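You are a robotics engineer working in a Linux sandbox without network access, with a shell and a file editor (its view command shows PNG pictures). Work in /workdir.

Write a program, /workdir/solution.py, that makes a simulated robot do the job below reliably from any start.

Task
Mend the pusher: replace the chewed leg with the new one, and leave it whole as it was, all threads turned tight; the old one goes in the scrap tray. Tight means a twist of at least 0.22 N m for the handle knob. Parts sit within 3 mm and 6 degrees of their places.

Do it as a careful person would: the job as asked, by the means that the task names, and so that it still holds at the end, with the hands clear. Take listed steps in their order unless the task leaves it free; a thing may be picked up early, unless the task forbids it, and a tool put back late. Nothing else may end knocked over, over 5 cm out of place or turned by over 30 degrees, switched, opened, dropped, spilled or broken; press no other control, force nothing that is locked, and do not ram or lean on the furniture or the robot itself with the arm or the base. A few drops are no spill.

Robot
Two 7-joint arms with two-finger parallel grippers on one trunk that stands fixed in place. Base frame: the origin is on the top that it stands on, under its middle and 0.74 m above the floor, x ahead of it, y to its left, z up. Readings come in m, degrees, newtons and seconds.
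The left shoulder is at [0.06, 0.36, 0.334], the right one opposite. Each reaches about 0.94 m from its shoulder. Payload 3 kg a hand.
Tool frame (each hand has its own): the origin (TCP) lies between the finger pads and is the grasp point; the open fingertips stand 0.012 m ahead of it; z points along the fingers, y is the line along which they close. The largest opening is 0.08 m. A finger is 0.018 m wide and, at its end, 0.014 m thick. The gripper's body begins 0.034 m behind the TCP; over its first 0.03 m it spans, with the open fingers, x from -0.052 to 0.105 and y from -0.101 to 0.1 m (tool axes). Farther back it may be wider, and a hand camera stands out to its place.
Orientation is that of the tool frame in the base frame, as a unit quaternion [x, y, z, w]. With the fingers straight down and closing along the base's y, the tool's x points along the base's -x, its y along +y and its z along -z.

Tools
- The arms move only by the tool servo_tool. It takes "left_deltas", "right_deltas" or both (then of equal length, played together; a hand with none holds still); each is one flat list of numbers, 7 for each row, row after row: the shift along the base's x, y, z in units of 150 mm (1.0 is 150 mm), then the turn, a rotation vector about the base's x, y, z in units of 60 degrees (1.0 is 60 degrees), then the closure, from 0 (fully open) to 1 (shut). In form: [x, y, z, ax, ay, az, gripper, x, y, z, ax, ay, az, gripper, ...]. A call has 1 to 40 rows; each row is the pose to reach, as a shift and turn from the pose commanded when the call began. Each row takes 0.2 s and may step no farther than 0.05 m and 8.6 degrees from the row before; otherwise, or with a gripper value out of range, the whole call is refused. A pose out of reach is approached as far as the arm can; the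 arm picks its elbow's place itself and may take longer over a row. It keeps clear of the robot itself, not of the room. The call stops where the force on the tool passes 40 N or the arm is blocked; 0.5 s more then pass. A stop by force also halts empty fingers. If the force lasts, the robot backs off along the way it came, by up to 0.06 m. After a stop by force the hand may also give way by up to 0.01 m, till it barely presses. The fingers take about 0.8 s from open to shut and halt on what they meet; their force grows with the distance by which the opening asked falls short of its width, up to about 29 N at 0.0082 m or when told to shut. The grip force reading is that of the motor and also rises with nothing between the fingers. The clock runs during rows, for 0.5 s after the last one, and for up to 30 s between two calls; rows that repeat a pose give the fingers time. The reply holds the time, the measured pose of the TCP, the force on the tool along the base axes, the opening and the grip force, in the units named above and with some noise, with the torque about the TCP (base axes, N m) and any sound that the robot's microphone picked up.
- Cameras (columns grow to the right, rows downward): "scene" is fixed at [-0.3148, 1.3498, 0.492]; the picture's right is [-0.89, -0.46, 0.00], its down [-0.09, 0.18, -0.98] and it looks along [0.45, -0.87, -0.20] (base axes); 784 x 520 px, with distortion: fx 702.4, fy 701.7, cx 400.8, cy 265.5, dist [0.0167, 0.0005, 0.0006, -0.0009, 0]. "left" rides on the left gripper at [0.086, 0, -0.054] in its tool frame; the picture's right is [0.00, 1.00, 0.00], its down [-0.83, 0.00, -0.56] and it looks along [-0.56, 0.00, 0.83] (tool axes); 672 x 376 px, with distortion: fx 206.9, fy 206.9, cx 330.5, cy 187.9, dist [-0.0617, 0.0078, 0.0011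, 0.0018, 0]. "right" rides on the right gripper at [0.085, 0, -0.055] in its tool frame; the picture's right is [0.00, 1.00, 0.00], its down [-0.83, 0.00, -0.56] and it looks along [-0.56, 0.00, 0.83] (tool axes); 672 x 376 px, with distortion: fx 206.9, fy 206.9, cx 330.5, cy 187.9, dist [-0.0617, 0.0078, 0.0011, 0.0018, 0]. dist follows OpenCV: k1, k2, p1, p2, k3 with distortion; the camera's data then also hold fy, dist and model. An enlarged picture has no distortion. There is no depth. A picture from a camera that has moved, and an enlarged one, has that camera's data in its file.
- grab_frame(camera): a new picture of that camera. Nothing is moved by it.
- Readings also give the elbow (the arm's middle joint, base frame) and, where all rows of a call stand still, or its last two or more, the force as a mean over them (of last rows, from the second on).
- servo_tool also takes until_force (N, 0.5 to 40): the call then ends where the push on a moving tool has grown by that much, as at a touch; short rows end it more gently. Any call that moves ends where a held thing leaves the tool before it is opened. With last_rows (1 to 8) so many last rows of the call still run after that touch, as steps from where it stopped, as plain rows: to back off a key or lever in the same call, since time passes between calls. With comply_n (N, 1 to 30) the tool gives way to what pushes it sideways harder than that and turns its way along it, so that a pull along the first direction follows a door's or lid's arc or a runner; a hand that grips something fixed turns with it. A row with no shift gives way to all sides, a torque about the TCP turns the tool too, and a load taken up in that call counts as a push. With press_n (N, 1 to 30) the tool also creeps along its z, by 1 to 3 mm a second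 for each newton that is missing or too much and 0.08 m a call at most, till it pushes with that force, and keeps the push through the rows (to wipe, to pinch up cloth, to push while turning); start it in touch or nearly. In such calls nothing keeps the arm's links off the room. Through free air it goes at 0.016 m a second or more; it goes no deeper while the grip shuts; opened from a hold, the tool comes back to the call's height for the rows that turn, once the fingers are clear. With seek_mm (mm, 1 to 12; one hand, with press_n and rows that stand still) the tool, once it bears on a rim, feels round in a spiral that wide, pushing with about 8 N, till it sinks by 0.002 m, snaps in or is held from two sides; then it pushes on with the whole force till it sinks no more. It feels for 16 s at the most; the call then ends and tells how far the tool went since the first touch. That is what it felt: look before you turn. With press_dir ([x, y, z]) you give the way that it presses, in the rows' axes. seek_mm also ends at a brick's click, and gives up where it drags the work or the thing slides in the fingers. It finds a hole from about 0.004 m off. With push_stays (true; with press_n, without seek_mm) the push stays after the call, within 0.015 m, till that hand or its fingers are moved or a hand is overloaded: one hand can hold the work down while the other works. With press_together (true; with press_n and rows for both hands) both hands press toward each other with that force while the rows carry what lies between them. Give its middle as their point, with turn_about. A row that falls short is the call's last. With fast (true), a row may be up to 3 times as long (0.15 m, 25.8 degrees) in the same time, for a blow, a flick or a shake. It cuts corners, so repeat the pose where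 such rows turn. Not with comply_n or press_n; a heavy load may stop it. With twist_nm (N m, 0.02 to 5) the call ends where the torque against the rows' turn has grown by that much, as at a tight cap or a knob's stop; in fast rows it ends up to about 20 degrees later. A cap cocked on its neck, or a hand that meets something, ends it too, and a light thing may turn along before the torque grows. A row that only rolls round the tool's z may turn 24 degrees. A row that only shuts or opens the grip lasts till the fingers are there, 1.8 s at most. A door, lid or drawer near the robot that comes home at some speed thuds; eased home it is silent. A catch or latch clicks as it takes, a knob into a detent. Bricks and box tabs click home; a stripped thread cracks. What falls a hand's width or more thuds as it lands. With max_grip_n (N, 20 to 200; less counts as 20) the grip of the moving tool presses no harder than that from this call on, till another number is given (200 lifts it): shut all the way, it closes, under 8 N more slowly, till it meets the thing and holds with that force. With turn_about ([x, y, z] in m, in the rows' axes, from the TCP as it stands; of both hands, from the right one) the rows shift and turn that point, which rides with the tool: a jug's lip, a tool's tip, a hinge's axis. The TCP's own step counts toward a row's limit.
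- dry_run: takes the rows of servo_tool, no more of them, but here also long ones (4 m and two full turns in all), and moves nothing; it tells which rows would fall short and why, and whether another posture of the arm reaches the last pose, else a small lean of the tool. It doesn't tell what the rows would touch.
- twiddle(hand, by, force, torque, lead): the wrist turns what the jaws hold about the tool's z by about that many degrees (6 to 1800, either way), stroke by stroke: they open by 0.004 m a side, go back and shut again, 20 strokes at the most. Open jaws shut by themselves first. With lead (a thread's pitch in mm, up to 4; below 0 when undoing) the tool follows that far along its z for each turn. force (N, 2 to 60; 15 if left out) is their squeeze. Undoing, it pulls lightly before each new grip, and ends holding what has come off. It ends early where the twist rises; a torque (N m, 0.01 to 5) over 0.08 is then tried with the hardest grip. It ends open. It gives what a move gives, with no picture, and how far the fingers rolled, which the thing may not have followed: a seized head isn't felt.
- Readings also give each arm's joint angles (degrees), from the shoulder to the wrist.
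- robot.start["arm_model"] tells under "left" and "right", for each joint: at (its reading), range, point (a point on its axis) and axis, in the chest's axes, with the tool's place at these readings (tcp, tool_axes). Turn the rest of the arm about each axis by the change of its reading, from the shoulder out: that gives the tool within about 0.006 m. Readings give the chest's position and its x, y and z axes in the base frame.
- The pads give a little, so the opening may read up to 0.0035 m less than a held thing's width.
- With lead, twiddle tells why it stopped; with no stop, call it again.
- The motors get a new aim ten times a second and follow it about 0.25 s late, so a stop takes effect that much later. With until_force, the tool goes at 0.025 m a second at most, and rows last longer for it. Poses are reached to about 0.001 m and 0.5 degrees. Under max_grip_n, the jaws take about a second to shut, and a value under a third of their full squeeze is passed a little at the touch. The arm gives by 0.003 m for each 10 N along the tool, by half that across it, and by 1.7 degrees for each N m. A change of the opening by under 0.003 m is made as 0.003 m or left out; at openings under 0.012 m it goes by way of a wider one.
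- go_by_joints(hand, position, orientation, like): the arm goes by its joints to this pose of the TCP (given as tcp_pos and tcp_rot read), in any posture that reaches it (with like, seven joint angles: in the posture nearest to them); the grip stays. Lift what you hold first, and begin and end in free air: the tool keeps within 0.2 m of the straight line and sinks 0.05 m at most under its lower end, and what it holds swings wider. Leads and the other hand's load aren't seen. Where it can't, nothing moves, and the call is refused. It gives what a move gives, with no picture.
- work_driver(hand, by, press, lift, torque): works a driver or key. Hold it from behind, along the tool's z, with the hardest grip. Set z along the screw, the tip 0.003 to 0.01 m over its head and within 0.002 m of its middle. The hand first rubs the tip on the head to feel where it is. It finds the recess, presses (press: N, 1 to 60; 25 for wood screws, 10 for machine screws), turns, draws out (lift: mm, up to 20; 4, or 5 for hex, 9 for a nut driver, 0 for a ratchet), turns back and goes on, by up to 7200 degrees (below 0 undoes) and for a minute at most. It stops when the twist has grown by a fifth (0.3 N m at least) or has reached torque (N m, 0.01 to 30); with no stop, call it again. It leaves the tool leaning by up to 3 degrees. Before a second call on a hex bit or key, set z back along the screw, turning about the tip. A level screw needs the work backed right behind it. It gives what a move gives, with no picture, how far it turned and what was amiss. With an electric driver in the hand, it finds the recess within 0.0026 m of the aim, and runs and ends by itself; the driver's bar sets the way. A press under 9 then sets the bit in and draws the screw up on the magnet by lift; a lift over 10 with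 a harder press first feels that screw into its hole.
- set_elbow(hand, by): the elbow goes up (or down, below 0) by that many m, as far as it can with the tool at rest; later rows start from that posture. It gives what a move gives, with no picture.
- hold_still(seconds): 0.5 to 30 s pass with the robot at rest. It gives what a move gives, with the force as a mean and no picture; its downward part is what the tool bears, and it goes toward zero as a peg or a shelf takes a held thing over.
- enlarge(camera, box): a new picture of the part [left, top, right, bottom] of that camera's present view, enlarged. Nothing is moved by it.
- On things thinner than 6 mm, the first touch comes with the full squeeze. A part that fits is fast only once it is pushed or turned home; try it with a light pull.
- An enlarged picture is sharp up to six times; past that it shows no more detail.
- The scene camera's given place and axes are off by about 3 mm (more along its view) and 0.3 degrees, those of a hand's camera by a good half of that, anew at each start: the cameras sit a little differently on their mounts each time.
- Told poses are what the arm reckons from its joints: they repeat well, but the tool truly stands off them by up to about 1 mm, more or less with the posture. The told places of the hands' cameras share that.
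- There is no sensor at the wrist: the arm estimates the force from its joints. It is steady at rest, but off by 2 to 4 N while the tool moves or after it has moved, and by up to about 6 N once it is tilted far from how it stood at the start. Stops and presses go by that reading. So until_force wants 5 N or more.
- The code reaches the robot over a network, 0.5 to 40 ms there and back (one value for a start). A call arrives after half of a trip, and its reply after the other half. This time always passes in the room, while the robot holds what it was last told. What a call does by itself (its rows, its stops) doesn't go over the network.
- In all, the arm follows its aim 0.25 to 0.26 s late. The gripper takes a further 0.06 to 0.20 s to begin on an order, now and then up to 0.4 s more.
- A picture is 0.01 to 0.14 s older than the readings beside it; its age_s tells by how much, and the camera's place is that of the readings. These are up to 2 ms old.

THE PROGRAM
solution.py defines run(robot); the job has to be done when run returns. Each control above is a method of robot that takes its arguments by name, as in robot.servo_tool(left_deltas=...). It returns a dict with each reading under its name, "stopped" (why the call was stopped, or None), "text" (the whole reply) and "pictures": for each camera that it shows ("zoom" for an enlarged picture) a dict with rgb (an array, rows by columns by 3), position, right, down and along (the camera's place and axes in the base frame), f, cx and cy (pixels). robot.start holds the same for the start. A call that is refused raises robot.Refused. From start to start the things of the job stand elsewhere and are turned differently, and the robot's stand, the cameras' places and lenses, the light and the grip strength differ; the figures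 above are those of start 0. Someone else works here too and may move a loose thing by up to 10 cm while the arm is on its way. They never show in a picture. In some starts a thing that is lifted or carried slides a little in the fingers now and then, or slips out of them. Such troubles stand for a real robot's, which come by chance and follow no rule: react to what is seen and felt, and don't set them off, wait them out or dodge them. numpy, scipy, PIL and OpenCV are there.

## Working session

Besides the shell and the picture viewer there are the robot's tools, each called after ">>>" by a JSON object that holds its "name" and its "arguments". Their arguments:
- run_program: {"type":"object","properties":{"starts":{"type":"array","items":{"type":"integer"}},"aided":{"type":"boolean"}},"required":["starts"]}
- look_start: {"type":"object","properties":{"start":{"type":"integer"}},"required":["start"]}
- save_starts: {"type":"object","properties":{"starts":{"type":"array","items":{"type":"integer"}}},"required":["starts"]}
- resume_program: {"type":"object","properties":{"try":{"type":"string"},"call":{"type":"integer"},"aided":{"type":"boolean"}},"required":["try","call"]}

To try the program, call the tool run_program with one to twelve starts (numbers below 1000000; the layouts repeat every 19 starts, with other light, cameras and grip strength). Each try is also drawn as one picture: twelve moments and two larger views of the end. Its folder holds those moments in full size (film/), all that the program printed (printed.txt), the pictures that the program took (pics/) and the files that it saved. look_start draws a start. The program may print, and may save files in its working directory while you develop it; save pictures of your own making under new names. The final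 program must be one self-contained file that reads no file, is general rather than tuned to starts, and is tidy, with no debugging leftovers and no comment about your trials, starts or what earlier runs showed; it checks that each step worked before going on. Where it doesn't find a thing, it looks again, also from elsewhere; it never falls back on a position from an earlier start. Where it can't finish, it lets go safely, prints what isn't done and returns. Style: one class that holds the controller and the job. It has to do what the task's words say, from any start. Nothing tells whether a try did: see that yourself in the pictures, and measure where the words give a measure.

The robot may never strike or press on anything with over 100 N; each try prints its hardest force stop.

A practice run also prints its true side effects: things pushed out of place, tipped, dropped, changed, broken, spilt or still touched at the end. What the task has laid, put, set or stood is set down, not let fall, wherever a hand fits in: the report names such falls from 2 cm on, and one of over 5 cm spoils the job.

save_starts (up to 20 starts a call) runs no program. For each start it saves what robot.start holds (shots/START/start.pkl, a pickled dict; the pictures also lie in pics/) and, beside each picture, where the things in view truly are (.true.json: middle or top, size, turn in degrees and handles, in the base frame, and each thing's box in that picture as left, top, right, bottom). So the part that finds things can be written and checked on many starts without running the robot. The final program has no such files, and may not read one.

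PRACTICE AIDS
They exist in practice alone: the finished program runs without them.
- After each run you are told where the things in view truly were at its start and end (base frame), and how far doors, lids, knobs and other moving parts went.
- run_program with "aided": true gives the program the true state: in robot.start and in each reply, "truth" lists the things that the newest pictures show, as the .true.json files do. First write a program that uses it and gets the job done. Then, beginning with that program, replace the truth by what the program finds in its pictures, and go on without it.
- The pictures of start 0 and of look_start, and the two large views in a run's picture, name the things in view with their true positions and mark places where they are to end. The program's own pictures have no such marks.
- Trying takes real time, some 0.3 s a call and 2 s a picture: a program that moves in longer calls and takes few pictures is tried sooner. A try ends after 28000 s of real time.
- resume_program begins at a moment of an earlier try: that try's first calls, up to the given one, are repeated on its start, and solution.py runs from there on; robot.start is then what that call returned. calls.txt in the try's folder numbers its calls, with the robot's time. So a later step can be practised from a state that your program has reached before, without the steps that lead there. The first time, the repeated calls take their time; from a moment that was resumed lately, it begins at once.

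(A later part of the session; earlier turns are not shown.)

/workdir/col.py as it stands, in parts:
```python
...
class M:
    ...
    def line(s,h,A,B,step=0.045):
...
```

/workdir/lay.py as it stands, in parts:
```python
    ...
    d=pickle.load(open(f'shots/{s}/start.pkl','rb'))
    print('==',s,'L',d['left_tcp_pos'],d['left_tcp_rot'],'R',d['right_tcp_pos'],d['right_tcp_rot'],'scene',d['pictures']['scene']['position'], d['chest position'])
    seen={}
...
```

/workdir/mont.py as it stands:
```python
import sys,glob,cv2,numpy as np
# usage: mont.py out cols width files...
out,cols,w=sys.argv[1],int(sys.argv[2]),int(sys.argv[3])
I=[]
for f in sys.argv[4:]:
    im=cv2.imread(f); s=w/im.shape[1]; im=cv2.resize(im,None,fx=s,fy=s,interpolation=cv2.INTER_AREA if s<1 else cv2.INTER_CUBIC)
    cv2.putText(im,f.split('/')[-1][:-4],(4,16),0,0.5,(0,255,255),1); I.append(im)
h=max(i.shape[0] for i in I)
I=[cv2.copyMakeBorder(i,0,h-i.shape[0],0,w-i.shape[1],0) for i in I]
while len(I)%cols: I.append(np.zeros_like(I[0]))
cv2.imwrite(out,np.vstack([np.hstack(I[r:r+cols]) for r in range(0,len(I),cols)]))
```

>>> {"name": "run_program", "arguments": {"starts": [23,24,25,26,27,28,29,30,32,34,35,36], "aided": true}}

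```text
start 23: the program ran to its end; ended at 41 s after 34 calls; force stops 0; side effects: none; picture: runs/017_start23/film.png
truly, at the start (base frame, m): pusher sole middle [0.25, 0.14, 0.039], turned -39.0 degrees; leg middle [0.264, -0.063, 0.022], turned -166.0 degrees; leg middle [0.261, 0.154, 0.022], turned 141.0 degrees; riser middle [0.25, 0.14, 0.041], turned -39.0 degrees; pusher handle middle [0.25, 0.14, 0.092], turned -39.0 degrees; handle knob middle [0.174, 0.201, 0.076], turned -39.0 degrees; handle knob middle [0.327, 0.079, 0.076], turned -39.0 degrees; chewed leg middle [0.239, 0.127, 0.022], turned -39.0 degrees; scrap top [0.455, -0.17, 0.004], turned -90.0 degrees; pusher leaflet middle [0.617, 0.0, 0.133], turned -91.0 degrees; clamp knob middle [0.45, 0.402, 0.013], turned -70.0 degrees; clamp knob middle [0.45, 0.477, 0.013], turned -90.0 degrees; spacer middle [0.445, 0.545, 0.014], turned -90.0 degrees; feather middle [0.358, 0.418, 0.008], turned -90.0 degrees; feather middle [0.359, 0.466, 0.008], turned -93.0 degrees; feather middle [0.358, 0.511, 0.008], turned -89.0 degrees
truly, at the end (base frame, m): pusher sole middle [0.25, 0.14, 0.039], turned -39.0 degrees; leg middle [0.264, -0.063, 0.022], turned -166.0 degrees; leg middle [0.261, 0.154, 0.022], turned 141.0 degrees; riser middle [0.25, 0.14, 0.041], turned -39.0 degrees; pusher handle middle [0.25, 0.14, 0.092], turned -39.0 degrees; handle knob middle [0.174, 0.201, 0.076], turned -39.0 degrees; handle knob middle [0.327, 0.079, 0.076], turned -39.0 degrees; chewed leg middle [0.239, 0.127, 0.022], turned -39.0 degrees; scrap top [0.455, -0.17, 0.004], turned -90.0 degrees; scrap tray middle [0.455, -0.17, 0.015], turned -90.0 degrees; pusher leaflet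 middle [0.617, 0.0, 0.133], turned -91.0 degrees; feather middle [0.276, 0.607, 0.008], turned -93.0 degrees
t 40.6

start 24: the program ran to its end; ended at 43 s after 39 calls; force stops 0; side effects: none; picture: runs/017_start24/film.png
truly, at the start (base frame, m): pusher sole middle [0.317, 0.103, 0.039], turned -161.0 degrees; leg middle [0.17, -0.181, 0.022], turned -176.0 degrees; leg middle [0.323, 0.086, 0.022], turned 19.0 degrees; riser middle [0.317, 0.103, 0.041], turned -161.0 degrees; pusher handle middle [0.317, 0.103, 0.092], turned -161.0 degrees; handle knob middle [0.409, 0.135, 0.076], turned -161.0 degrees; handle knob middle [0.224, 0.071, 0.076], turned -161.0 degrees; chewed leg middle [0.312, 0.12, 0.022], turned -161.0 degrees; scrap top [0.455, -0.17, 0.004], turned -90.0 degrees; clamp knob middle [0.45, 0.402, 0.013], turned -70.0 degrees; pusher leaflet middle [0.614, 0.093, 0.133], turned -89.0 degrees; feather middle [0.358, 0.418, 0.008], turned -90.0 degrees; clamp knob middle [0.45, 0.477, 0.013], turned -90.0 degrees; scrap tray middle [0.455, -0.17, 0.015], turned -90.0 degrees; feather middle [0.359, 0.466, 0.008], turned -93.0 degrees; feather middle [0.358, 0.511, 0.008], turned -89.0 degrees
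truly, at the end (base frame, m): pusher sole middle [0.317, 0.103, 0.039], turned -161.0 degrees; leg middle [0.17, -0.181, 0.022], turned -176.0 degrees; leg middle [0.323, 0.086, 0.022], turned 19.0 degrees; riser middle [0.317, 0.103, 0.041], turned -161.0 degrees; pusher handle middle [0.317, 0.103, 0.092], turned -161.0 degrees; handle knob middle [0.409, 0.135, 0.076], turned -161.0 degrees; handle knob middle [0.224, 0.071, 0.076], turned -161.0 degrees; chewed leg middle [0.312, 0.12, 0.022], turned -161.0 degrees; scrap top [0.455, -0.17, 0.004], turned -90.0 degrees; scrap tray middle [0.455, -0.17, 0.015], turned -90.0 degrees
t 42.9

start 25: the program ran to its end; ended at 37 s after 34 calls; force stops 0; side effects: none; picture: runs/017_start25/film.png
truly, at the start (base frame, m): pusher sole middle [0.425, 0.211, 0.039], turned -120.0 degrees; leg middle [0.44, 0.202, 0.022], turned 60.0 degrees; riser middle [0.425, 0.211, 0.041], turned -120.0 degrees; pusher handle middle [0.425, 0.211, 0.092], turned -120.0 degrees; handle knob middle [0.474, 0.295, 0.076], turned -120.0 degrees; handle knob middle [0.376, 0.125, 0.076], turned -120.0 degrees; chewed leg middle [0.41, 0.22, 0.022], turned -120.0 degrees; scrap top [0.455, -0.12, 0.004], turned -90.0 degrees; pusher leaflet middle [0.624, 0.095, 0.133], turned -89.0 degrees; scrap tray middle [0.455, -0.12, 0.015], turned -90.0 degrees; clamp knob middle [0.45, 0.452, 0.013], turned -70.0 degrees; clamp knob middle [0.45, 0.527, 0.013], turned -90.0 degrees; feather middle [0.358, 0.468, 0.008], turned -90.0 degrees; feather middle [0.359, 0.516, 0.008], turned -93.0 degrees; spacer middle [0.445, 0.595, 0.014], turned -90.0 degrees; feather middle [0.358, 0.561, 0.008], turned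 -89.0 degrees
truly, at the end (base frame, m): pusher sole middle [0.425, 0.211, 0.039], turned -120.0 degrees; leg middle [0.307, -0.243, 0.022], turned -87.0 degrees; leg middle [0.44, 0.202, 0.022], turned 60.0 degrees; riser middle [0.425, 0.211, 0.041], turned -120.0 degrees; pusher handle middle [0.425, 0.211, 0.092], turned -120.0 degrees; handle knob middle [0.474, 0.295, 0.076], turned -120.0 degrees; handle knob middle [0.376, 0.125, 0.076], turned -120.0 degrees; chewed leg middle [0.41, 0.22, 0.022], turned -120.0 degrees; scrap top [0.455, -0.12, 0.004], turned -90.0 degrees; scrap tray middle [0.455, -0.12, 0.015], turned -90.0 degrees
t 37.2

start 26: the program ran to its end; ended at 42 s after 34 calls; force stops 0; side effects: none; picture: runs/017_start26/film.png
truly, at the start (base frame, m): pusher sole middle [0.243, -0.064, 0.039], turned -124.0 degrees; leg middle [0.368, -0.287, 0.022], turned -142.0 degrees; leg middle [0.257, -0.074, 0.022], turned 56.0 degrees; riser middle [0.243, -0.064, 0.041], turned -124.0 degrees; pusher handle middle [0.243, -0.064, 0.092], turned -124.0 degrees; handle knob middle [0.297, 0.017, 0.076], turned -124.0 degrees; handle knob middle [0.187, -0.145, 0.076], turned -124.0 degrees; scrap top [0.452, -0.008, 0.004], turned 88.0 degrees; pusher leaflet middle [0.624, 0.04, 0.133], turned -89.0 degrees; scrap tray middle [0.452, -0.008, 0.015], turned 88.0 degrees; clamp knob middle [0.45, 0.402, 0.013], turned -70.0 degrees
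truly, at the end (base frame, m): pusher sole middle [0.243, -0.064, 0.039], turned -124.0 degrees; leg middle [0.368, -0.287, 0.022], turned -142.0 degrees; leg middle [0.257, -0.074, 0.022], turned 56.0 degrees; riser middle [0.243, -0.064, 0.041], turned -124.0 degrees; pusher handle middle [0.243, -0.064, 0.092], turned -124.0 degrees; handle knob middle [0.297, 0.017, 0.076], turned -124.0 degrees; handle knob middle [0.187, -0.145, 0.076], turned -124.0 degrees; chewed leg middle [0.228, -0.054, 0.022], turned -124.0 degrees; scrap top [0.452, -0.008, 0.004], turned 88.0 degrees; scrap tray middle [0.452, -0.008, 0.015], turned 88.0 degrees; pusher leaflet middle [0.624, 0.04, 0.133], turned -89.0 degrees; feather middle [0.276, 0.607, 0.008], turned -93.0 degrees
t 41.6

start 27: the program ran to its end; ended at 44 s after 39 calls; force stops 0; side effects: none; picture: runs/017_start27/film.png
truly, at the start (base frame, m): pusher sole middle [0.336, 0.096, 0.039], turned -52.0 degrees; leg middle [0.275, -0.233, 0.022], turned -96.0 degrees; leg middle [0.35, 0.107, 0.022], turned 128.0 degrees; riser middle [0.336, 0.096, 0.041], turned -52.0 degrees; pusher handle middle [0.336, 0.096, 0.092], turned -52.0 degrees; handle knob middle [0.275, 0.172, 0.076], turned -52.0 degrees; handle knob middle [0.397, 0.019, 0.076], turned -52.0 degrees; chewed leg middle [0.322, 0.085, 0.022], turned -52.0 degrees; scrap top [0.405, -0.22, 0.004], turned -90.0 degrees; pusher leaflet middle [0.566, 0.002, 0.133], turned -88.0 degrees; scrap tray middle [0.405, -0.22, 0.015], turned -90.0 degrees; clamp knob middle [0.4, 0.352, 0.013], turned -70.0 degrees; clamp knob middle [0.4, 0.427, 0.013], turned -90.0 degrees; spacer middle [0.395, 0.495, 0.014], turned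 -90.0 degrees; feather middle [0.308, 0.368, 0.008], turned -90.0 degrees; feather middle [0.309, 0.416, 0.008], turned -93.0 degrees
truly, at the end (base frame, m): pusher sole middle [0.336, 0.096, 0.039], turned -52.0 degrees; leg middle [0.275, -0.233, 0.022], turned -96.0 degrees; leg middle [0.35, 0.107, 0.022], turned 128.0 degrees; riser middle [0.336, 0.096, 0.041], turned -52.0 degrees; pusher handle middle [0.336, 0.096, 0.092], turned -52.0 degrees; handle knob middle [0.397, 0.019, 0.076], turned -52.0 degrees; chewed leg middle [0.322, 0.085, 0.022], turned -52.0 degrees; scrap top [0.405, -0.22, 0.004], turned -90.0 degrees; scrap tray middle [0.405, -0.22, 0.015], turned -90.0 degrees; pusher leaflet middle [0.566, 0.002, 0.133], turned -88.0 degrees
t 44.2

start 28: the program ran to its end; ended at 31 s after 39 calls; force stops 0; side effects: none; picture: runs/017_start28/film.png
truly, at the start (base frame, m): pusher sole middle [0.13, -0.163, 0.039], turned -68.0 degrees; leg middle [0.274, -0.21, 0.022], turned 101.0 degrees; leg middle [0.147, -0.157, 0.022], turned 112.0 degrees; riser middle [0.13, -0.163, 0.041], turned -68.0 degrees; pusher handle middle [0.13, -0.163, 0.092], turned -68.0 degrees; handle knob middle [0.093, -0.073, 0.076], turned -68.0 degrees; chewed leg middle [0.114, -0.17, 0.022], turned -68.0 degrees; scrap top [0.282, 0.029, 0.004], turned 172.0 degrees; pusher leaflet middle [0.534, 0.1, 0.133], turned -90.0 degrees; scrap tray middle [0.282, 0.029, 0.015], turned 172.0 degrees
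truly, at the end (base frame, m): pusher sole middle [0.13, -0.163, 0.039], turned -68.0 degrees; leg middle [0.274, -0.21, 0.022], turned 101.0 degrees; leg middle [0.147, -0.157, 0.022], turned 112.0 degrees; riser middle [0.13, -0.163, 0.041], turned -68.0 degrees; pusher handle middle [0.13, -0.163, 0.092], turned -68.0 degrees; handle knob middle [0.093, -0.073, 0.076], turned -68.0 degrees; handle knob middle [0.168, -0.255, 0.076], turned -68.0 degrees; chewed leg middle [0.114, -0.17, 0.022], turned -68.0 degrees; scrap top [0.282, 0.029, 0.004], turned 172.0 degrees; scrap tray middle [0.282, 0.029, 0.015], turned 172.0 degrees
STOP left [ 0.13 -0.16  0.3 ] [0.01 0.01 0.  ]
STOP left [ 0.13 -0.16  0.2 ] [0.01 0.01 0.1 ]
STOP left [ 0.13 -0.16  0.2 ] [0.01 0.01 0.09]
STOP left [ 0.13 -0.16  0.2 ] [0.01 0.01 0.09]
STOP left [ 0.09 -0.07  0.2 ] [ 0.04 -0.08  0.09]
STOP left [ 0.09 -0.07  0.13] [ 0.04 -0.08  0.16]
STOP left [ 0.14 -0.15  0.2 ] [ 0.   -0.    0.09]
STOP left [ 0.17 -0.25  0.2 ] [-0.03  0.1   0.09]
STOP left [ 0.17 -0.25  0.13] [-0.03  0.1   0.16]
STOP left [ 0.14 -0.15  0.2 ] [ 0.   -0.    0.09]
STOP left [ 0.14 -0.15  0.25] [ 0.   -0.    0.04]
STOP left [ 0.27 -0.21  0.25] [-0.14  0.06  0.04]
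STOP left [ 0.27 -0.21  0.14] [-0.14  0.06  0.15]
t 31.2

start 29: the program ran to its end; ended at 54 s after 40 calls; force stops 0; side effects: none; picture: runs/017_start29/film.png
truly, at the start (base frame, m): pusher sole middle [0.227, 0.073, 0.039], turned -117.0 degrees; leg middle [0.193, -0.094, 0.022], turned 173.0 degrees; leg middle [0.243, 0.065, 0.022], turned 63.0 degrees; riser middle [0.227, 0.073, 0.041], turned -117.0 degrees; pusher handle middle [0.227, 0.073, 0.092], turned -117.0 degrees; handle knob middle [0.272, 0.16, 0.076], turned -117.0 degrees; handle knob middle [0.182, -0.015, 0.076], turned -117.0 degrees; chewed leg middle [0.212, 0.081, 0.022], turned -117.0 degrees; scrap top [0.301, -0.27, 0.004], turned -166.0 degrees; pusher leaflet middle [0.562, 0.125, 0.133], turned -94.0 degrees; clamp knob middle [0.45, 0.402, 0.013], turned -70.0 degrees; feather middle [0.358, 0.418, 0.008], turned -90.0 degrees; clamp knob middle [0.45, 0.477, 0.013], turned -90.0 degrees; scrap tray middle [0.301, -0.27, 0.015], turned -166.0 degrees; feather middle [0.359, 0.466, 0.008], turned -93.0 degrees; spacer middle [0.445, 0.545, 0.014], turned -90.0 degrees
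truly, at the end (base frame, m): pusher sole middle [0.227, 0.073, 0.039], turned -117.0 degrees; leg middle [0.193, -0.094, 0.022], turned 173.0 degrees; leg middle [0.243, 0.065, 0.022], turned 63.0 degrees; riser middle [0.227, 0.073, 0.041], turned -117.0 degrees; pusher handle middle [0.227, 0.073, 0.092], turned -117.0 degrees; handle knob middle [0.272, 0.16, 0.076], turned -117.0 degrees; handle knob middle [0.182, -0.015, 0.076], turned -117.0 degrees; chewed leg middle [0.212, 0.081, 0.022], turned -117.0 degrees; scrap top [0.301, -0.27, 0.004], turned -166.0 degrees; scrap tray middle [0.301, -0.27, 0.015], turned -166.0 degrees; pusher leaflet middle [0.562, 0.125, 0.133], turned -94.0 degrees
t 54.4

start 30: the program ran to its end; ended at 56 s after 40 calls; force stops 0; side effects: none; picture: runs/017_start30/film.png
truly, at the start (base frame, m): pusher sole middle [0.217, 0.07, 0.039], turned -164.0 degrees; leg middle [0.23, -0.182, 0.022], turned -37.0 degrees; leg middle [0.222, 0.053, 0.022], turned 16.0 degrees; riser middle [0.217, 0.07, 0.041], turned -164.0 degrees; pusher handle middle [0.217, 0.07, 0.092], turned -164.0 degrees; handle knob middle [0.311, 0.096, 0.076], turned -164.0 degrees; handle knob middle [0.122, 0.043, 0.076], turned -164.0 degrees; chewed leg middle [0.213, 0.087, 0.022], turned -164.0 degrees; scrap top [0.405, -0.17, 0.004], turned -90.0 degrees; pusher leaflet middle [0.568, 0.023, 0.133], turned -92.0 degrees; clamp knob middle [0.4, 0.402, 0.013], turned -70.0 degrees; scrap tray middle [0.405, -0.17, 0.015], turned -90.0 degrees; clamp knob middle [0.4, 0.477, 0.013], turned -90.0 degrees; feather middle [0.308, 0.418, 0.008], turned -90.0 degrees; feather middle [0.309, 0.466, 0.008], turned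 -93.0 degrees
truly, at the end (base frame, m): pusher sole middle [0.217, 0.07, 0.039], turned -164.0 degrees; leg middle [0.23, -0.182, 0.022], turned -37.0 degrees; leg middle [0.222, 0.053, 0.022], turned 16.0 degrees; riser middle [0.217, 0.07, 0.041], turned -164.0 degrees; pusher handle middle [0.217, 0.07, 0.092], turned -164.0 degrees; handle knob middle [0.311, 0.096, 0.076], turned -164.0 degrees; handle knob middle [0.122, 0.043, 0.076], turned -164.0 degrees; chewed leg middle [0.213, 0.087, 0.022], turned -164.0 degrees; scrap top [0.405, -0.17, 0.004], turned -90.0 degrees; scrap tray middle [0.405, -0.17, 0.015], turned -90.0 degrees; pusher leaflet middle [0.568, 0.023, 0.133], turned -92.0 degrees
t 55.6

start 32: the program ran to its end; ended at 38 s after 34 calls; force stops 0; side effects: none; picture: runs/017_start32/film.png
truly, at the start (base frame, m): pusher sole middle [0.363, 0.052, 0.039], turned -132.0 degrees; leg middle [0.129, -0.098, 0.022], turned 168.0 degrees; leg middle [0.377, 0.04, 0.022], turned 48.0 degrees; riser middle [0.363, 0.052, 0.041], turned -132.0 degrees; pusher handle middle [0.363, 0.052, 0.092], turned -132.0 degrees; handle knob middle [0.429, 0.124, 0.076], turned -132.0 degrees; handle knob middle [0.297, -0.021, 0.076], turned -132.0 degrees; chewed leg middle [0.35, 0.064, 0.022], turned -132.0 degrees; scrap top [0.32, -0.352, 0.004], turned 94.0 degrees; pusher leaflet middle [0.58, 0.023, 0.133], turned -90.0 degrees; clamp knob middle [0.4, 0.352, 0.013], turned -70.0 degrees; scrap tray middle [0.32, -0.352, 0.015], turned 94.0 degrees; clamp knob middle [0.4, 0.427, 0.013], turned -90.0 degrees; feather middle [0.308, 0.368, 0.008], turned -90.0 degrees; spacer middle [0.395, 0.495, 0.014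], turned -90.0 degrees; feather middle [0.309, 0.416, 0.008], turned -93.0 degrees
truly, at the end (base frame, m): pusher sole middle [0.363, 0.052, 0.039], turned -132.0 degrees; leg middle [0.129, -0.098, 0.022], turned 168.0 degrees; leg middle [0.377, 0.04, 0.022], turned 48.0 degrees; riser middle [0.363, 0.052, 0.041], turned -132.0 degrees; pusher handle middle [0.363, 0.052, 0.092], turned -132.0 degrees; handle knob middle [0.429, 0.124, 0.076], turned -132.0 degrees; handle knob middle [0.297, -0.021, 0.076], turned -132.0 degrees; chewed leg middle [0.35, 0.064, 0.022], turned -132.0 degrees; scrap top [0.32, -0.352, 0.004], turned 94.0 degrees; scrap tray middle [0.32, -0.352, 0.015], turned 94.0 degrees
t 37.9

start 34: the program ran to its end; ended at 46 s after 35 calls; force stops 0; side effects: none; picture: runs/017_start34/film.png
truly, at the start (base frame, m): pusher sole middle [0.215, 0.207, 0.039], turned -84.0 degrees; leg middle [0.386, 0.063, 0.022], turned 9.0 degrees; leg middle [0.233, 0.209, 0.022], turned 96.0 degrees; riser middle [0.215, 0.207, 0.041], turned -84.0 degrees; pusher handle middle [0.215, 0.207, 0.092], turned -84.0 degrees; handle knob middle [0.205, 0.303, 0.076], turned -84.0 degrees; handle knob middle [0.226, 0.108, 0.076], turned -84.0 degrees; chewed leg middle [0.198, 0.205, 0.022], turned -84.0 degrees; scrap top [0.435, -0.189, 0.004], turned -85.0 degrees; pusher leaflet middle [0.624, 0.043, 0.133], turned -88.0 degrees; feather middle [0.358, 0.511, 0.008], turned -89.0 degrees; clamp knob middle [0.45, 0.477, 0.013], turned -90.0 degrees; spacer middle [0.445, 0.545, 0.014], turned -90.0 degrees; feather middle [0.359, 0.466, 0.008], turned -93.0 degrees; feather middle [0.359, 0.559, 0.008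], turned -92.0 degrees; feather middle [0.358, 0.418, 0.008], turned -90.0 degrees
truly, at the end (base frame, m): pusher sole middle [0.215, 0.207, 0.039], turned -84.0 degrees; leg middle [0.386, 0.063, 0.022], turned 9.0 degrees; leg middle [0.233, 0.209, 0.022], turned 96.0 degrees; riser middle [0.215, 0.207, 0.041], turned -84.0 degrees; pusher handle middle [0.215, 0.207, 0.092], turned -84.0 degrees; handle knob middle [0.205, 0.303, 0.076], turned -84.0 degrees; handle knob middle [0.226, 0.108, 0.076], turned -84.0 degrees; chewed leg middle [0.198, 0.205, 0.022], turned -84.0 degrees; scrap top [0.435, -0.189, 0.004], turned -85.0 degrees; pusher leaflet middle [0.624, 0.043, 0.133], turned -88.0 degrees; scrap tray middle [0.435, -0.189, 0.015], turned -85.0 degrees; feather middle [0.358, 0.418, 0.008], turned -90.0 degrees; feather middle [0.275, 0.417, 0.008], turned -88.0 degrees; feather middle [0.275, 0.465, 0.008], turned -91.0 degrees
STOP right [0.22 0.21 0.3 ] [ 0.01 -0.04  0.01]
STOP right [0.22 0.21 0.2 ] [ 0.01 -0.04  0.1 ]
STOP right [0.22 0.21 0.2 ] [ 0.01 -0.04  0.1 ]
STOP right [0.22 0.21 0.2 ] [ 0.01 -0.04  0.1 ]
t 45.7

start 35: the program ran to its end; ended at 38 s after 34 calls; force stops 0; side effects: none; picture: runs/017_start35/film.png
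truly, at the start (base frame, m): pusher sole middle [0.361, 0.12, 0.039], turned -96.0 degrees; leg middle [0.288, -0.356, 0.022], turned 55.0 degrees; leg middle [0.378, 0.118, 0.022], turned 84.0 degrees; riser middle [0.361, 0.12, 0.041], turned -96.0 degrees; pusher handle middle [0.361, 0.12, 0.092], turned -96.0 degrees; handle knob middle [0.37, 0.216, 0.076], turned -96.0 degrees; handle knob middle [0.351, 0.021, 0.076], turned -96.0 degrees; chewed leg middle [0.343, 0.121, 0.022], turned -96.0 degrees; scrap top [0.271, -0.144, 0.004], turned 0.0 degrees; pusher leaflet middle [0.559, -0.104, 0.133], turned -89.0 degrees; clamp knob middle [0.45, 0.377, 0.013], turned -90.0 degrees; spacer middle [0.445, 0.445, 0.014], turned -90.0 degrees; clamp knob middle [0.45, 0.302, 0.013], turned -70.0 degrees; spacer middle [0.445, 0.505, 0.014], turned -90.0 degrees; feather middle [0.359, 0.366, 0.008], turned -93.0 degrees; feather middle [0.358, 0.411, 0.008], turned -89.0 degrees
truly, at the end (base frame, m): leg middle [0.288, -0.356, 0.022], turned 55.0 degrees; leg middle [0.378, 0.118, 0.022], turned 84.0 degrees; riser middle [0.361, 0.12, 0.041], turned -96.0 degrees; pusher handle middle [0.361, 0.12, 0.092], turned -96.0 degrees; handle knob middle [0.37, 0.216, 0.076], turned -96.0 degrees; chewed leg middle [0.343, 0.121, 0.022], turned -96.0 degrees; scrap top [0.271, -0.144, 0.004], turned 0.0 degrees; scrap tray middle [0.271, -0.144, 0.015], turned 0.0 degrees; pusher leaflet middle [0.559, -0.104, 0.133], turned -89.0 degrees
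t 37.8

start 36: the program ran to its end; ended at 48 s after 37 calls; force stops 0; side effects: none; picture: runs/017_start36/film.png
truly, at the start (base frame, m): pusher sole middle [0.238, 0.134, 0.039], turned -156.0 degrees; leg middle [0.33, -0.374, 0.022], turned -137.0 degrees; leg middle [0.245, 0.118, 0.022], turned 24.0 degrees; riser middle [0.238, 0.134, 0.041], turned -156.0 degrees; pusher handle middle [0.238, 0.134, 0.092], turned -156.0 degrees; handle knob middle [0.327, 0.173, 0.076], turned -156.0 degrees; handle knob middle [0.147, 0.095, 0.076], turned -156.0 degrees; scrap top [0.321, -0.128, 0.004], turned -19.0 degrees; pusher leaflet middle [0.595, -0.046, 0.133], turned -87.0 degrees; spacer middle [0.445, 0.445, 0.014], turned -90.0 degrees; clamp knob middle [0.45, 0.377, 0.013], turned -90.0 degrees; spacer middle [0.445, 0.505, 0.014], turned -90.0 degrees; clamp knob middle [0.45, 0.302, 0.013], turned -70.0 degrees; feather board leaflet middle [0.643, 0.67, 0.133], turned -90.0 degrees; feather middle [0.359, 0.459, 0.008], turned -92.0 degrees; feather middle [0.358, 0.411, 0.008], turned -89.0 degrees
truly, at the end (base frame, m): pusher sole middle [0.238, 0.134, 0.039], turned -156.0 degrees; leg middle [0.33, -0.374, 0.022], turned -137.0 degrees; leg middle [0.245, 0.118, 0.022], turned 24.0 degrees; riser middle [0.238, 0.134, 0.041], turned -156.0 degrees; pusher handle middle [0.238, 0.134, 0.092], turned -156.0 degrees; handle knob middle [0.327, 0.173, 0.076], turned -156.0 degrees; handle knob middle [0.147, 0.095, 0.076], turned -156.0 degrees; chewed leg middle [0.231, 0.151, 0.022], turned -156.0 degrees; scrap top [0.321, -0.128, 0.004], turned -19.0 degrees
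t 47.8
```

```bash
cd /workdir && python mont.py tmp/m.png 3 560 runs/004_start13/pics/{004_left,005_zoom,008_left,009_zoom,013_left,014_zoom}.png $(ls runs/017_start2[347]/pics/*zoom.png | head -3)
```

```text
(no output)
```

View /workdir/tmp/m.png

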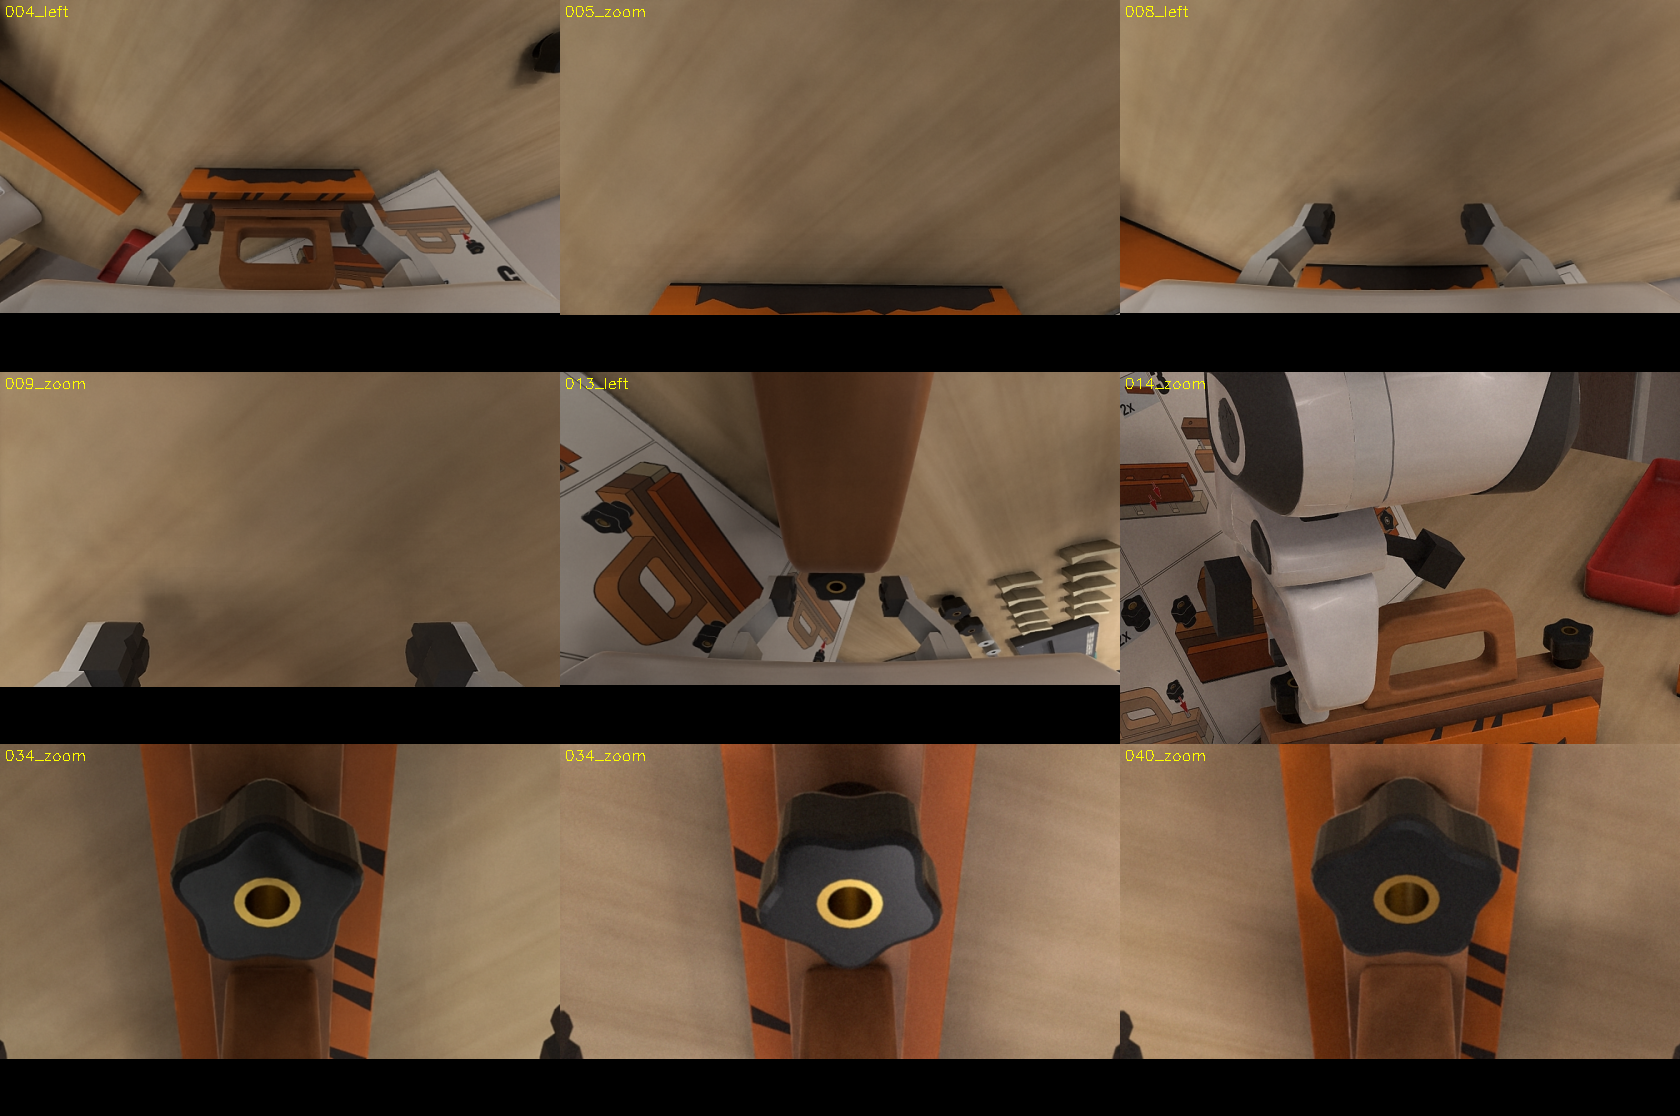

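```bash
cd /workdir && cat > dl.py <<'E'
import numpy as np, cv2, pickle, glob, json
np.set_printoptions(precision=4,suppress=True,linewidth=200)
def frame(x=0.,y=0.,z=0.,yaw=0.):
    c,s=np.cos(np.radians(yaw)),np.sin(np.radians(yaw))
    return np.array([[c,-s,0,x],[s,c,0,y],[0,0,1,z],[0,0,0,1.]])
def logs():
    return sorted(glob.glob('/workdir/runs/01[67]_start*/log.pkl'),key=lambda f:int(f.split('start')[1].split('/')[0]))
def load(f):
    L=pickle.load(open(f,'rb'))
    for p in L: p['rgb']=cv2.imdecode(p['rgb'],1)
    return L
def pic(f):
    p=json.load(open(f.replace('.png','.json'))); p['rgb']=cv2.imread(f)[...,::-1].copy(); return p
def proj(p,X):
    R=np.array([p['right'],p['down'],p['along']]); c=(X-np.array(p['position']))@R.T
    x,y=c[...,0]/c[...,2],c[...,1]/c[...,2]
    if p.get('dist') is not None:
        k1,k2,p1,p2,k3=p['dist']; r=x*x+y*y; g=1+r*(k1+r*(k2+r*k3))
        x,y=x*g+2*p1*x*y+p2*(r+2*x*x),y*g+p1*(r+2*y*y)+2*p2*x*y
    return np.stack([p['f']*x+p['cx'],p.get('fy',p['f'])*y+p['cy']],-1)
def rect(p,T,ax,rng,k):
    """ax: lambda a,b -> local xyz; rng (a0,a1,b0,b1) mm; k px/mm"""
    a,b=np.meshgrid(np.arange(rng[0],rng[1],1/k),np.arange(rng[3],rng[2],-1/k))
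    X=np.stack(np.broadcast_arrays(*ax(a,b)),-1)/1000@T[:3,:3].T+T[:3,3]
    uv=proj(p,X).astype(np.float32); im=cv2.remap(p['rgb'],uv[...,0],uv[...,1],cv2.INTER_CUBIC)[...,::-1].copy()
    for g in range(int(np.ceil(rng[0]/10))*10,rng[1],10):
        x=int((g-rng[0])*k); cv2.line(im,(x,0),(x,6),(255,255,0),1); cv2.putText(im,str(g),(x-10,18),0,0.33,(255,255,0),1)
        for h in range(int(np.ceil(rng[2]/10))*10,rng[3],10): im[min(int((rng[3]-h)*k),im.shape[0]-1),x]=(255,255,0); cv2.circle(im,(x,int((rng[3]-h)*k)),1,(255,255,0),-1)
    for h in range(int(np.ceil(rng[2]/10))*10,rng[3],10): cv2.putText(im,str(h),(0,int((rng[3]-h)*k)+3),0,0.33,(255,255,0),1)
    return im
def stack(ims,out):
    w=max(i.shape[1] for i in ims); cv2.imwrite(out,np.vstack([cv2.copyMakeBorder(i,0,4,0,w-i.shape[1],0) for i in ims]))
E
python - <<'E'
from dl import *
T=frame(0.363,0.052,0,-132)
a=rect(pic('runs/004_start13/pics/004_left.png'),T,lambda a,b:(a,-11,b),(-130,130,50,140),5)
b=rect(pic('runs/006_start13/pics/097_left.png'),T,lambda a,b:(a,b,28),(-130,130,-36,36),5)
c=rect(pic('runs/006_start13/pics/097_left.png'),T,lambda a,b:(a,b,43),(-130,130,-36,36),5)
L=load('runs/017_start23/log.pkl'); print([p['tag'] for p in L])
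z=[p for p in L if p['tag']=='knobzoom'][0]
d=rect(z,frame(*z['tool'][:2,3],0,-39),lambda a,b:(a,b,89),(-22,22,-22,22),8)
e=rect(pic('runs/004_start13/pics/014_zoom.png'),T,lambda a,b:(a,-11,b),(-60,120,50,140),3.9)
stack([a,b,c,np.hstack([d[:351],e[:351]])],'tmp/m.png')
E
```

```text
['survey', 'survey', 'survey', 'survey', 'survey', 'survey', 'cal', 'cal', 'cal', 'knob', 'knobzoom', 'leg']
```

View /workdir/tmp/m.png

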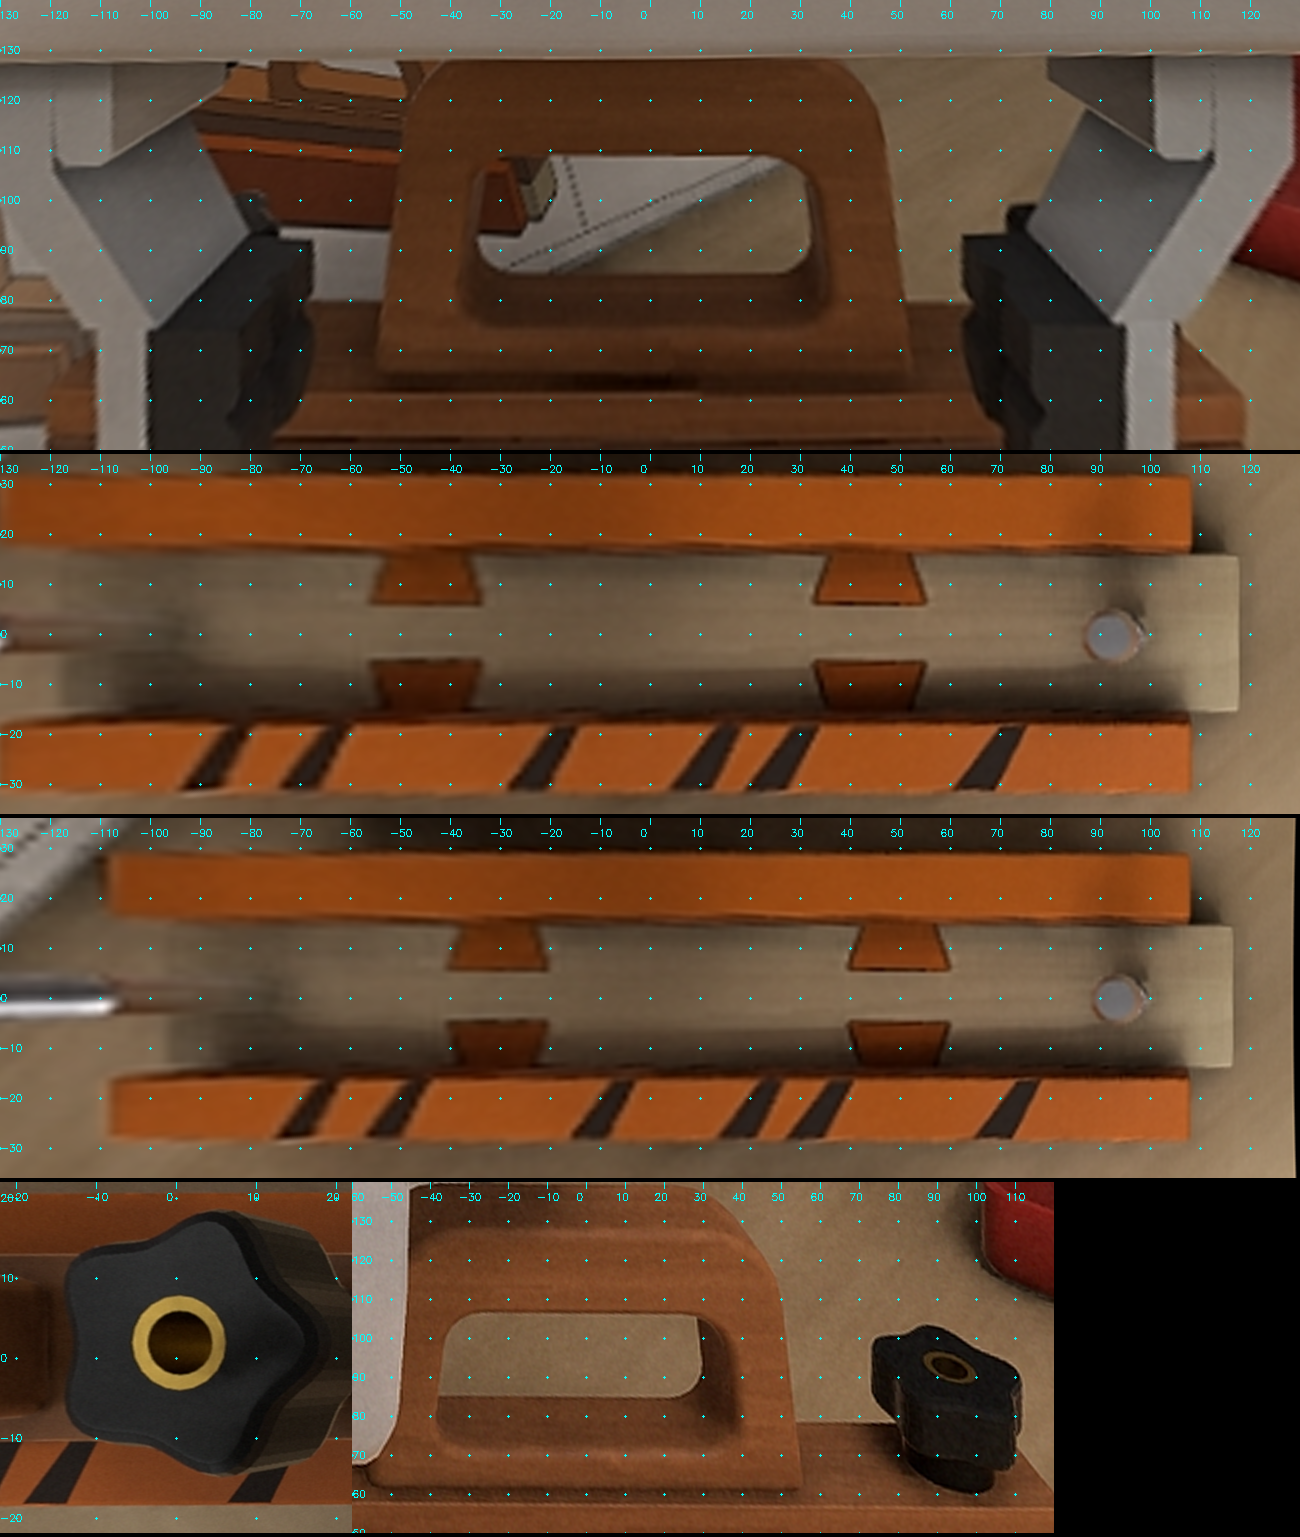

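```bash
cd /workdir
mkdir -p src && cat > src/a_geom.py <<'E'
"""Mend the pusher: swap its chewed leg for the new one and screw it together again."""

from types import SimpleNamespace

import cv2
import numpy as np
from scipy import ndimage
from scipy.spatial import ConvexHull
from scipy.spatial.transform import Rotation

HANDS = ("left", "right")
SIDE = {"left": 1, "right": -1}
DOWN = np.diag([1.0, -1.0, -1.0, 1.0])  # turns an upright frame into a tool with its fingers down
TABLE, ORANGE, LIGHT_WOOD, DARK_WOOD, BLACK, RED, GREY, BRASS, HOLE, HAND = range(10)


def frame(x=0.0, y=0.0, z=0.0, yaw=0.0):
    """The 4 x 4 pose at (x, y, z), turned by yaw degrees about the vertical."""
    c, s = np.cos(np.radians(yaw)), np.sin(np.radians(yaw))
    return np.array([[c, -s, 0, x], [s, c, 0, y], [0, 0, 1, z], [0, 0, 0, 1.0]])


def nudge(step):
    """The pose that shifts by step[:3] and turns by the rotation vector step[3:]."""
    pose = np.eye(4)
    pose[:3, :3] = Rotation.from_rotvec(step[3:]).as_matrix()
    pose[:3, 3] = step[:3]
    return pose


def offset(origin, pose):
    """The step that leads from origin to pose, in the axes of origin."""
    between = np.linalg.inv(origin) @ pose
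    return np.r_[between[:3, 3], Rotation.from_matrix(between[:3, :3]).as_rotvec()]


def carry(pose, points):
    return points @ pose[:3, :3].T + pose[:3, 3]


def heading(pose):
    return np.degrees(np.arctan2(pose[1, 0], pose[0, 0]))


def wrap(angle, low=-180.0):
    return (angle - low) % 360 + low


def solid(corners, colour):
    """A convex piece, from its corners in mm: its face planes, and spots along its edges."""
    corners = np.array(corners, float) / 1000
    hull = ConvexHull(corners)
    spots, ways = [], []
    for face, neighbours in enumerate(hull.neighbors):
        for other in neighbours:
            if other > face and hull.equations[face, :3] @ hull.equations[other, :3] < 0.99999:
                a, b = corners[np.intersect1d(hull.simplices[face], hull.simplices[other])]
                length = np.linalg.norm(b - a)
                count = int(np.ceil(length / (0.004 if length > 0.05 else 0.0025)))
                spots += [a + (b - a) * (i + 0.5) / count for i in range(count)]
                ways += [(b - a) / length] * count
    return SimpleNamespace(corners=corners, planes=np.unique(hull.equations.round(7), axis=0),
                           spots=np.array(spots), ways=np.array(ways), colour=colour)


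def prism(outline, bottom, top, colour):
    return solid([(x, y, z) for x, y in outline for z in (bottom, top)], colour)


def block(xs, ys, zs, colour):
    return prism([(x, y) for x in xs for y in ys], *zs, colour)


def circle(x, y, radius, sides=12):
    radius *= 2 / (1 + np.cos(np.pi / sides))
    return [(x + radius * np.cos(a), y + radius * np.sin(a))
            for a in np.arange(sides) * 2 * np.pi / sides]


def drilled_bar(top, colour):
    return ([block((-120, 120), (-15, 15), (0, top), colour)]
            + [prism(circle(x, 0, 5.5), top - 1, top + 0.05, HOLE) for x in (-98, 98)])


def finger_shape(gap):
    """The hand in its tool frame, a little oversize, with the fingers this far apart."""
    inner = 500 * gap - 2
    fingers = [solid([(x, side * (inner + y), z) for x in (-12, 12)
                      for y, z in ((0, 14), (18, 14), (18, -8), (0, -8))]
                     + [(x, side * (inner + y), -36) for x in (-14, 14) for y in (8, 34)], HAND)
               for side in (-1, 1)]
    return fingers + [block((-40, 24), (-105, 105), (-50, -31), HAND)]


# Each part stands on z = 0 of its own frame, with x along its length. Sizes are in mm.
LEG = ([block((-110, 110), (-6.5, 6.5), (0, 43), ORANGE)]
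       + [prism([(x - 8, 6.4), (x + 8, 6.4), (x + 11, 16.3), (x - 11, 16.3)], 8, 28.1, ORANGE)
          for x in (-45, 45)])
SOLE = ([block((-120, 120), (-16, 16), (0, 28), TABLE)]
        + [solid([(*xy, z) for radius, z in ((3.8, 46), (3.8, 76), (2.8, 77))
                  for xy in circle(x, 0, radius)], GREY) for x in (-98, 98)])
RISER = drilled_bar(26, DARK_WOOD)
HANDLE = drilled_bar(10, LIGHT_WOOD) + [
    solid([(x, y, z) for x, z in outline for y in (-10.5, 10.5)], LIGHT_WOOD) for outline in (
        [(-48, 54), (-44, 68), (-33, 75.5), (33, 75.5), (44, 68), (48, 54)],
        [(-53, 9), (-48, 55), (-35, 55), (-38, 9)],
        [(53, 9), (48, 55), (35, 55), (38, 9)],
        [(-50, 9), (-50, 21), (50, 21), (50, 9)])]
KNOB = [prism(circle(0, 0, 9), 0, 12, BLACK), prism(circle(0, 0, 5.8), 24, 25.05, BRASS)] + [
    prism([(r * np.cos(np.radians(lobe + a)), r * np.sin(np.radians(lobe + a)))
           for r, a in ((0, 0), (13.7, -36), (17, -8), (17.4, 0), (17, 8), (13.7, 36))],
          11, 24.3, BLACK) for lobe in range(0, 360, 72)]
TRAY = [prism([(sx * x, sy * y) for x, y in ((135, 36), (133, 40.5), (128.5, 42.5))
               for sx in (-1, 1) for sy in (-1, 1)], 0, 30, RED)]

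SHAPES = {"sole": SOLE, "good leg": LEG, "old leg": LEG, "new leg": LEG, "riser": RISER,
          "handle": HANDLE, "first knob": KNOB, "second knob": KNOB, "tray": TRAY}
# Where each part belongs, in the frame of the sole.
SEATS = {"sole": frame(), "good leg": frame(y=0.0225, yaw=180), "old leg": frame(y=-0.0225),
         "new leg": frame(y=-0.0225), "riser": frame(z=0.028), "handle": frame(z=0.054),
         "first knob": frame(x=-0.098, z=0.064), "second knob": frame(x=0.098, z=0.064)}


def cast(scene, origins, rays):
    """For each ray: how far off it first meets a (shape, pose) of the scene, and what colour."""
    depth, colour = np.full(len(rays), np.inf), np.full(len(rays), TABLE)
    for shape, pose in scene:
        start, way = carry(np.linalg.inv(pose), origins), rays @ pose[:3, :3]
        for piece in shape:
            rate = way @ piece.planes[:, :3].T + 1e-12
            reach = -(start @ piece.planes[:, :3].T + piece.planes[:, 3]) / rate
            enter = np.where(rate < 0, reach, -np.inf).max(axis=1)
            leave = np.where(rate > 0, reach, np.inf).min(axis=1)
            first = (0 < enter) & (enter < leave) & (enter < depth)
            depth[first], colour[first] = enter[first], piece.colour
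    return depth, colour


def project(view, points):
    """The pixels of points in a view; what lies behind or far beside it lands off the picture."""
    seen = (points - view.camera[:3, 3]) @ view.camera[:3, :3]
    x, y = np.moveaxis(seen[..., :2] / np.maximum(seen[..., 2:], 1e-4), -1, 0).clip(-2.5, 2.5)
    k1, k2, p1, p2, k3 = view.distortion
    r = x * x + y * y
    gain = 1 + r * (k1 + r * (k2 + r * k3))
    bent = np.stack([x * gain + 2 * p1 * x * y + p2 * (r + 2 * x * x),
                     y * gain + 2 * p2 * x * y + p1 * (r + 2 * y * y)], axis=-1)
    return bent * view.focus + view.centre


def sample(image, pixels):
    """The image's values at a 2-d array of pixels; zero off the picture."""
    return cv2.remap(image, pixels.astype(np.float32), None, cv2.INTER_LINEAR)

E
cat > t_col.py <<'E'
exec(open('src/a_geom.py').read())
from dl import logs,load
import pickle
def mkview(p):
    C=np.eye(4); C[:3,:3]=np.array([p['right'],p['down'],p['along']]).T; C[:3,3]=p['position']
    return SimpleNamespace(camera=C,distortion=p.get('dist') or [0]*5,focus=np.array([p['f'],p.get('fy',p['f'])]),centre=np.array([p['cx'],p['cy']]),rgb=p['rgb'])
def truth_poses(L):
    T={}
    for p in L:
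        for t in p['truth']: T[t['name'],tuple(t.get('centre',()))]=t
    g=lambda n:[t for k,t in T.items() if k[0]==n]
    s=g('pusher sole')[-1]; S=frame(*s['centre'][:2],0,s['yaw'])
    P={n:S@SEATS[n] for n in SEATS if n!='new leg'}
    l=max(g('leg'),key=lambda t:np.linalg.norm(t['centre'][:2]-S[:2,3])); P['new leg']=frame(*l['centre'][:2],0,l['yaw'])@frame(y=-0.005)
    t=g('scrap tray')[-1]; P['tray']=frame(*t['centre'][:2],0,t['yaw'])
    return P
def labels(v,scene):
    h,w=v.rgb.shape[:2]; uv=np.stack(np.meshgrid(np.arange(0,w,2.),np.arange(0,h,2.)),-1).reshape(-1,1,2)
    K=np.array([[v.focus[0],0,v.centre[0]],[0,v.focus[1],v.centre[1]],[0,0,1]])
    n=cv2.undistortPoints(uv,K,np.array(v.distortion,float)).reshape(-1,2); rays=np.c_[n,np.ones(len(n))]@v.camera[:3,:3].T
    d,c=cast(scene,v.camera[:3,3],rays)
    g=v.camera[:3,3]-rays*(v.camera[2,3]/rays[:,2:])
    ok=(rays[:,2]<0)&(g[:,0]>0.12)&(g[:,0]<0.42)&(abs(g[:,1]+0.05)<0.3)
    c[(c==TABLE)&(~ok|np.isfinite(d))]=-1
    return c.reshape(len(range(0,h,2)),-1)
if __name__=='__main__':
    D=[]
    for f in logs():
        L=load(f); P=truth_poses(L)
        for p in L:
            if p['tag']=='knobzoom': continue
            v=mkview(p); lab=labels(v,[(SHAPES[n],P[n]) for n in P]+[(finger_shape(p['gap']),p['tool'])])
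            im=cv2.blur(p['rgb'],(2,2))[::2,::2].astype(float); d={}
            for c in (TABLE,ORANGE,LIGHT_WOOD,DARK_WOOD,BLACK,RED):
                m=ndimage.binary_erosion(lab==c,iterations=1 if c else 4); d[c]=im[m]
            d['hand']=im[-8:,100:236].reshape(-1,3)
            D.append((f,p['tag'],p['hand'],d))
    pickle.dump(D,open('tmp/col.pkl','wb'))
E
time python t_col.py; python -c "import matplotlib; print(matplotlib.__version__)"
```

```text
Traceback (most recent call last):
  File "/workdir/t_col.py", line 32, in <module>
    v=mkview(p); lab=labels(v,[(SHAPES[n],P[n]) for n in P]+[(finger_shape(p['gap']),p['tool'])])
  File "/workdir/t_col.py", line 6, in mkview
    return SimpleNamespace(camera=C,distortion=p.get('dist') or [0]*5,focus=np.array([p['f'],p.get('fy',p['f'])]),centre=np.array([p['cx'],p['cy']]),rgb=p['rgb'])
                                               ^^^^^^^^^^^^^^^^^^^^^^
ValueError: The truth value of an array with more than one element is ambiguous. Use a.any() or a.all()

real	0m0.757s
user	0m0.628s
sys	0m0.130s
Traceback (most recent call last):
  File "<string>", line 1, in <module>
    import matplotlib; print(matplotlib.__version__)
    ^^^^^^^^^^^^^^^^^
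ModuleNotFoundError: No module named 'matplotlib'
```

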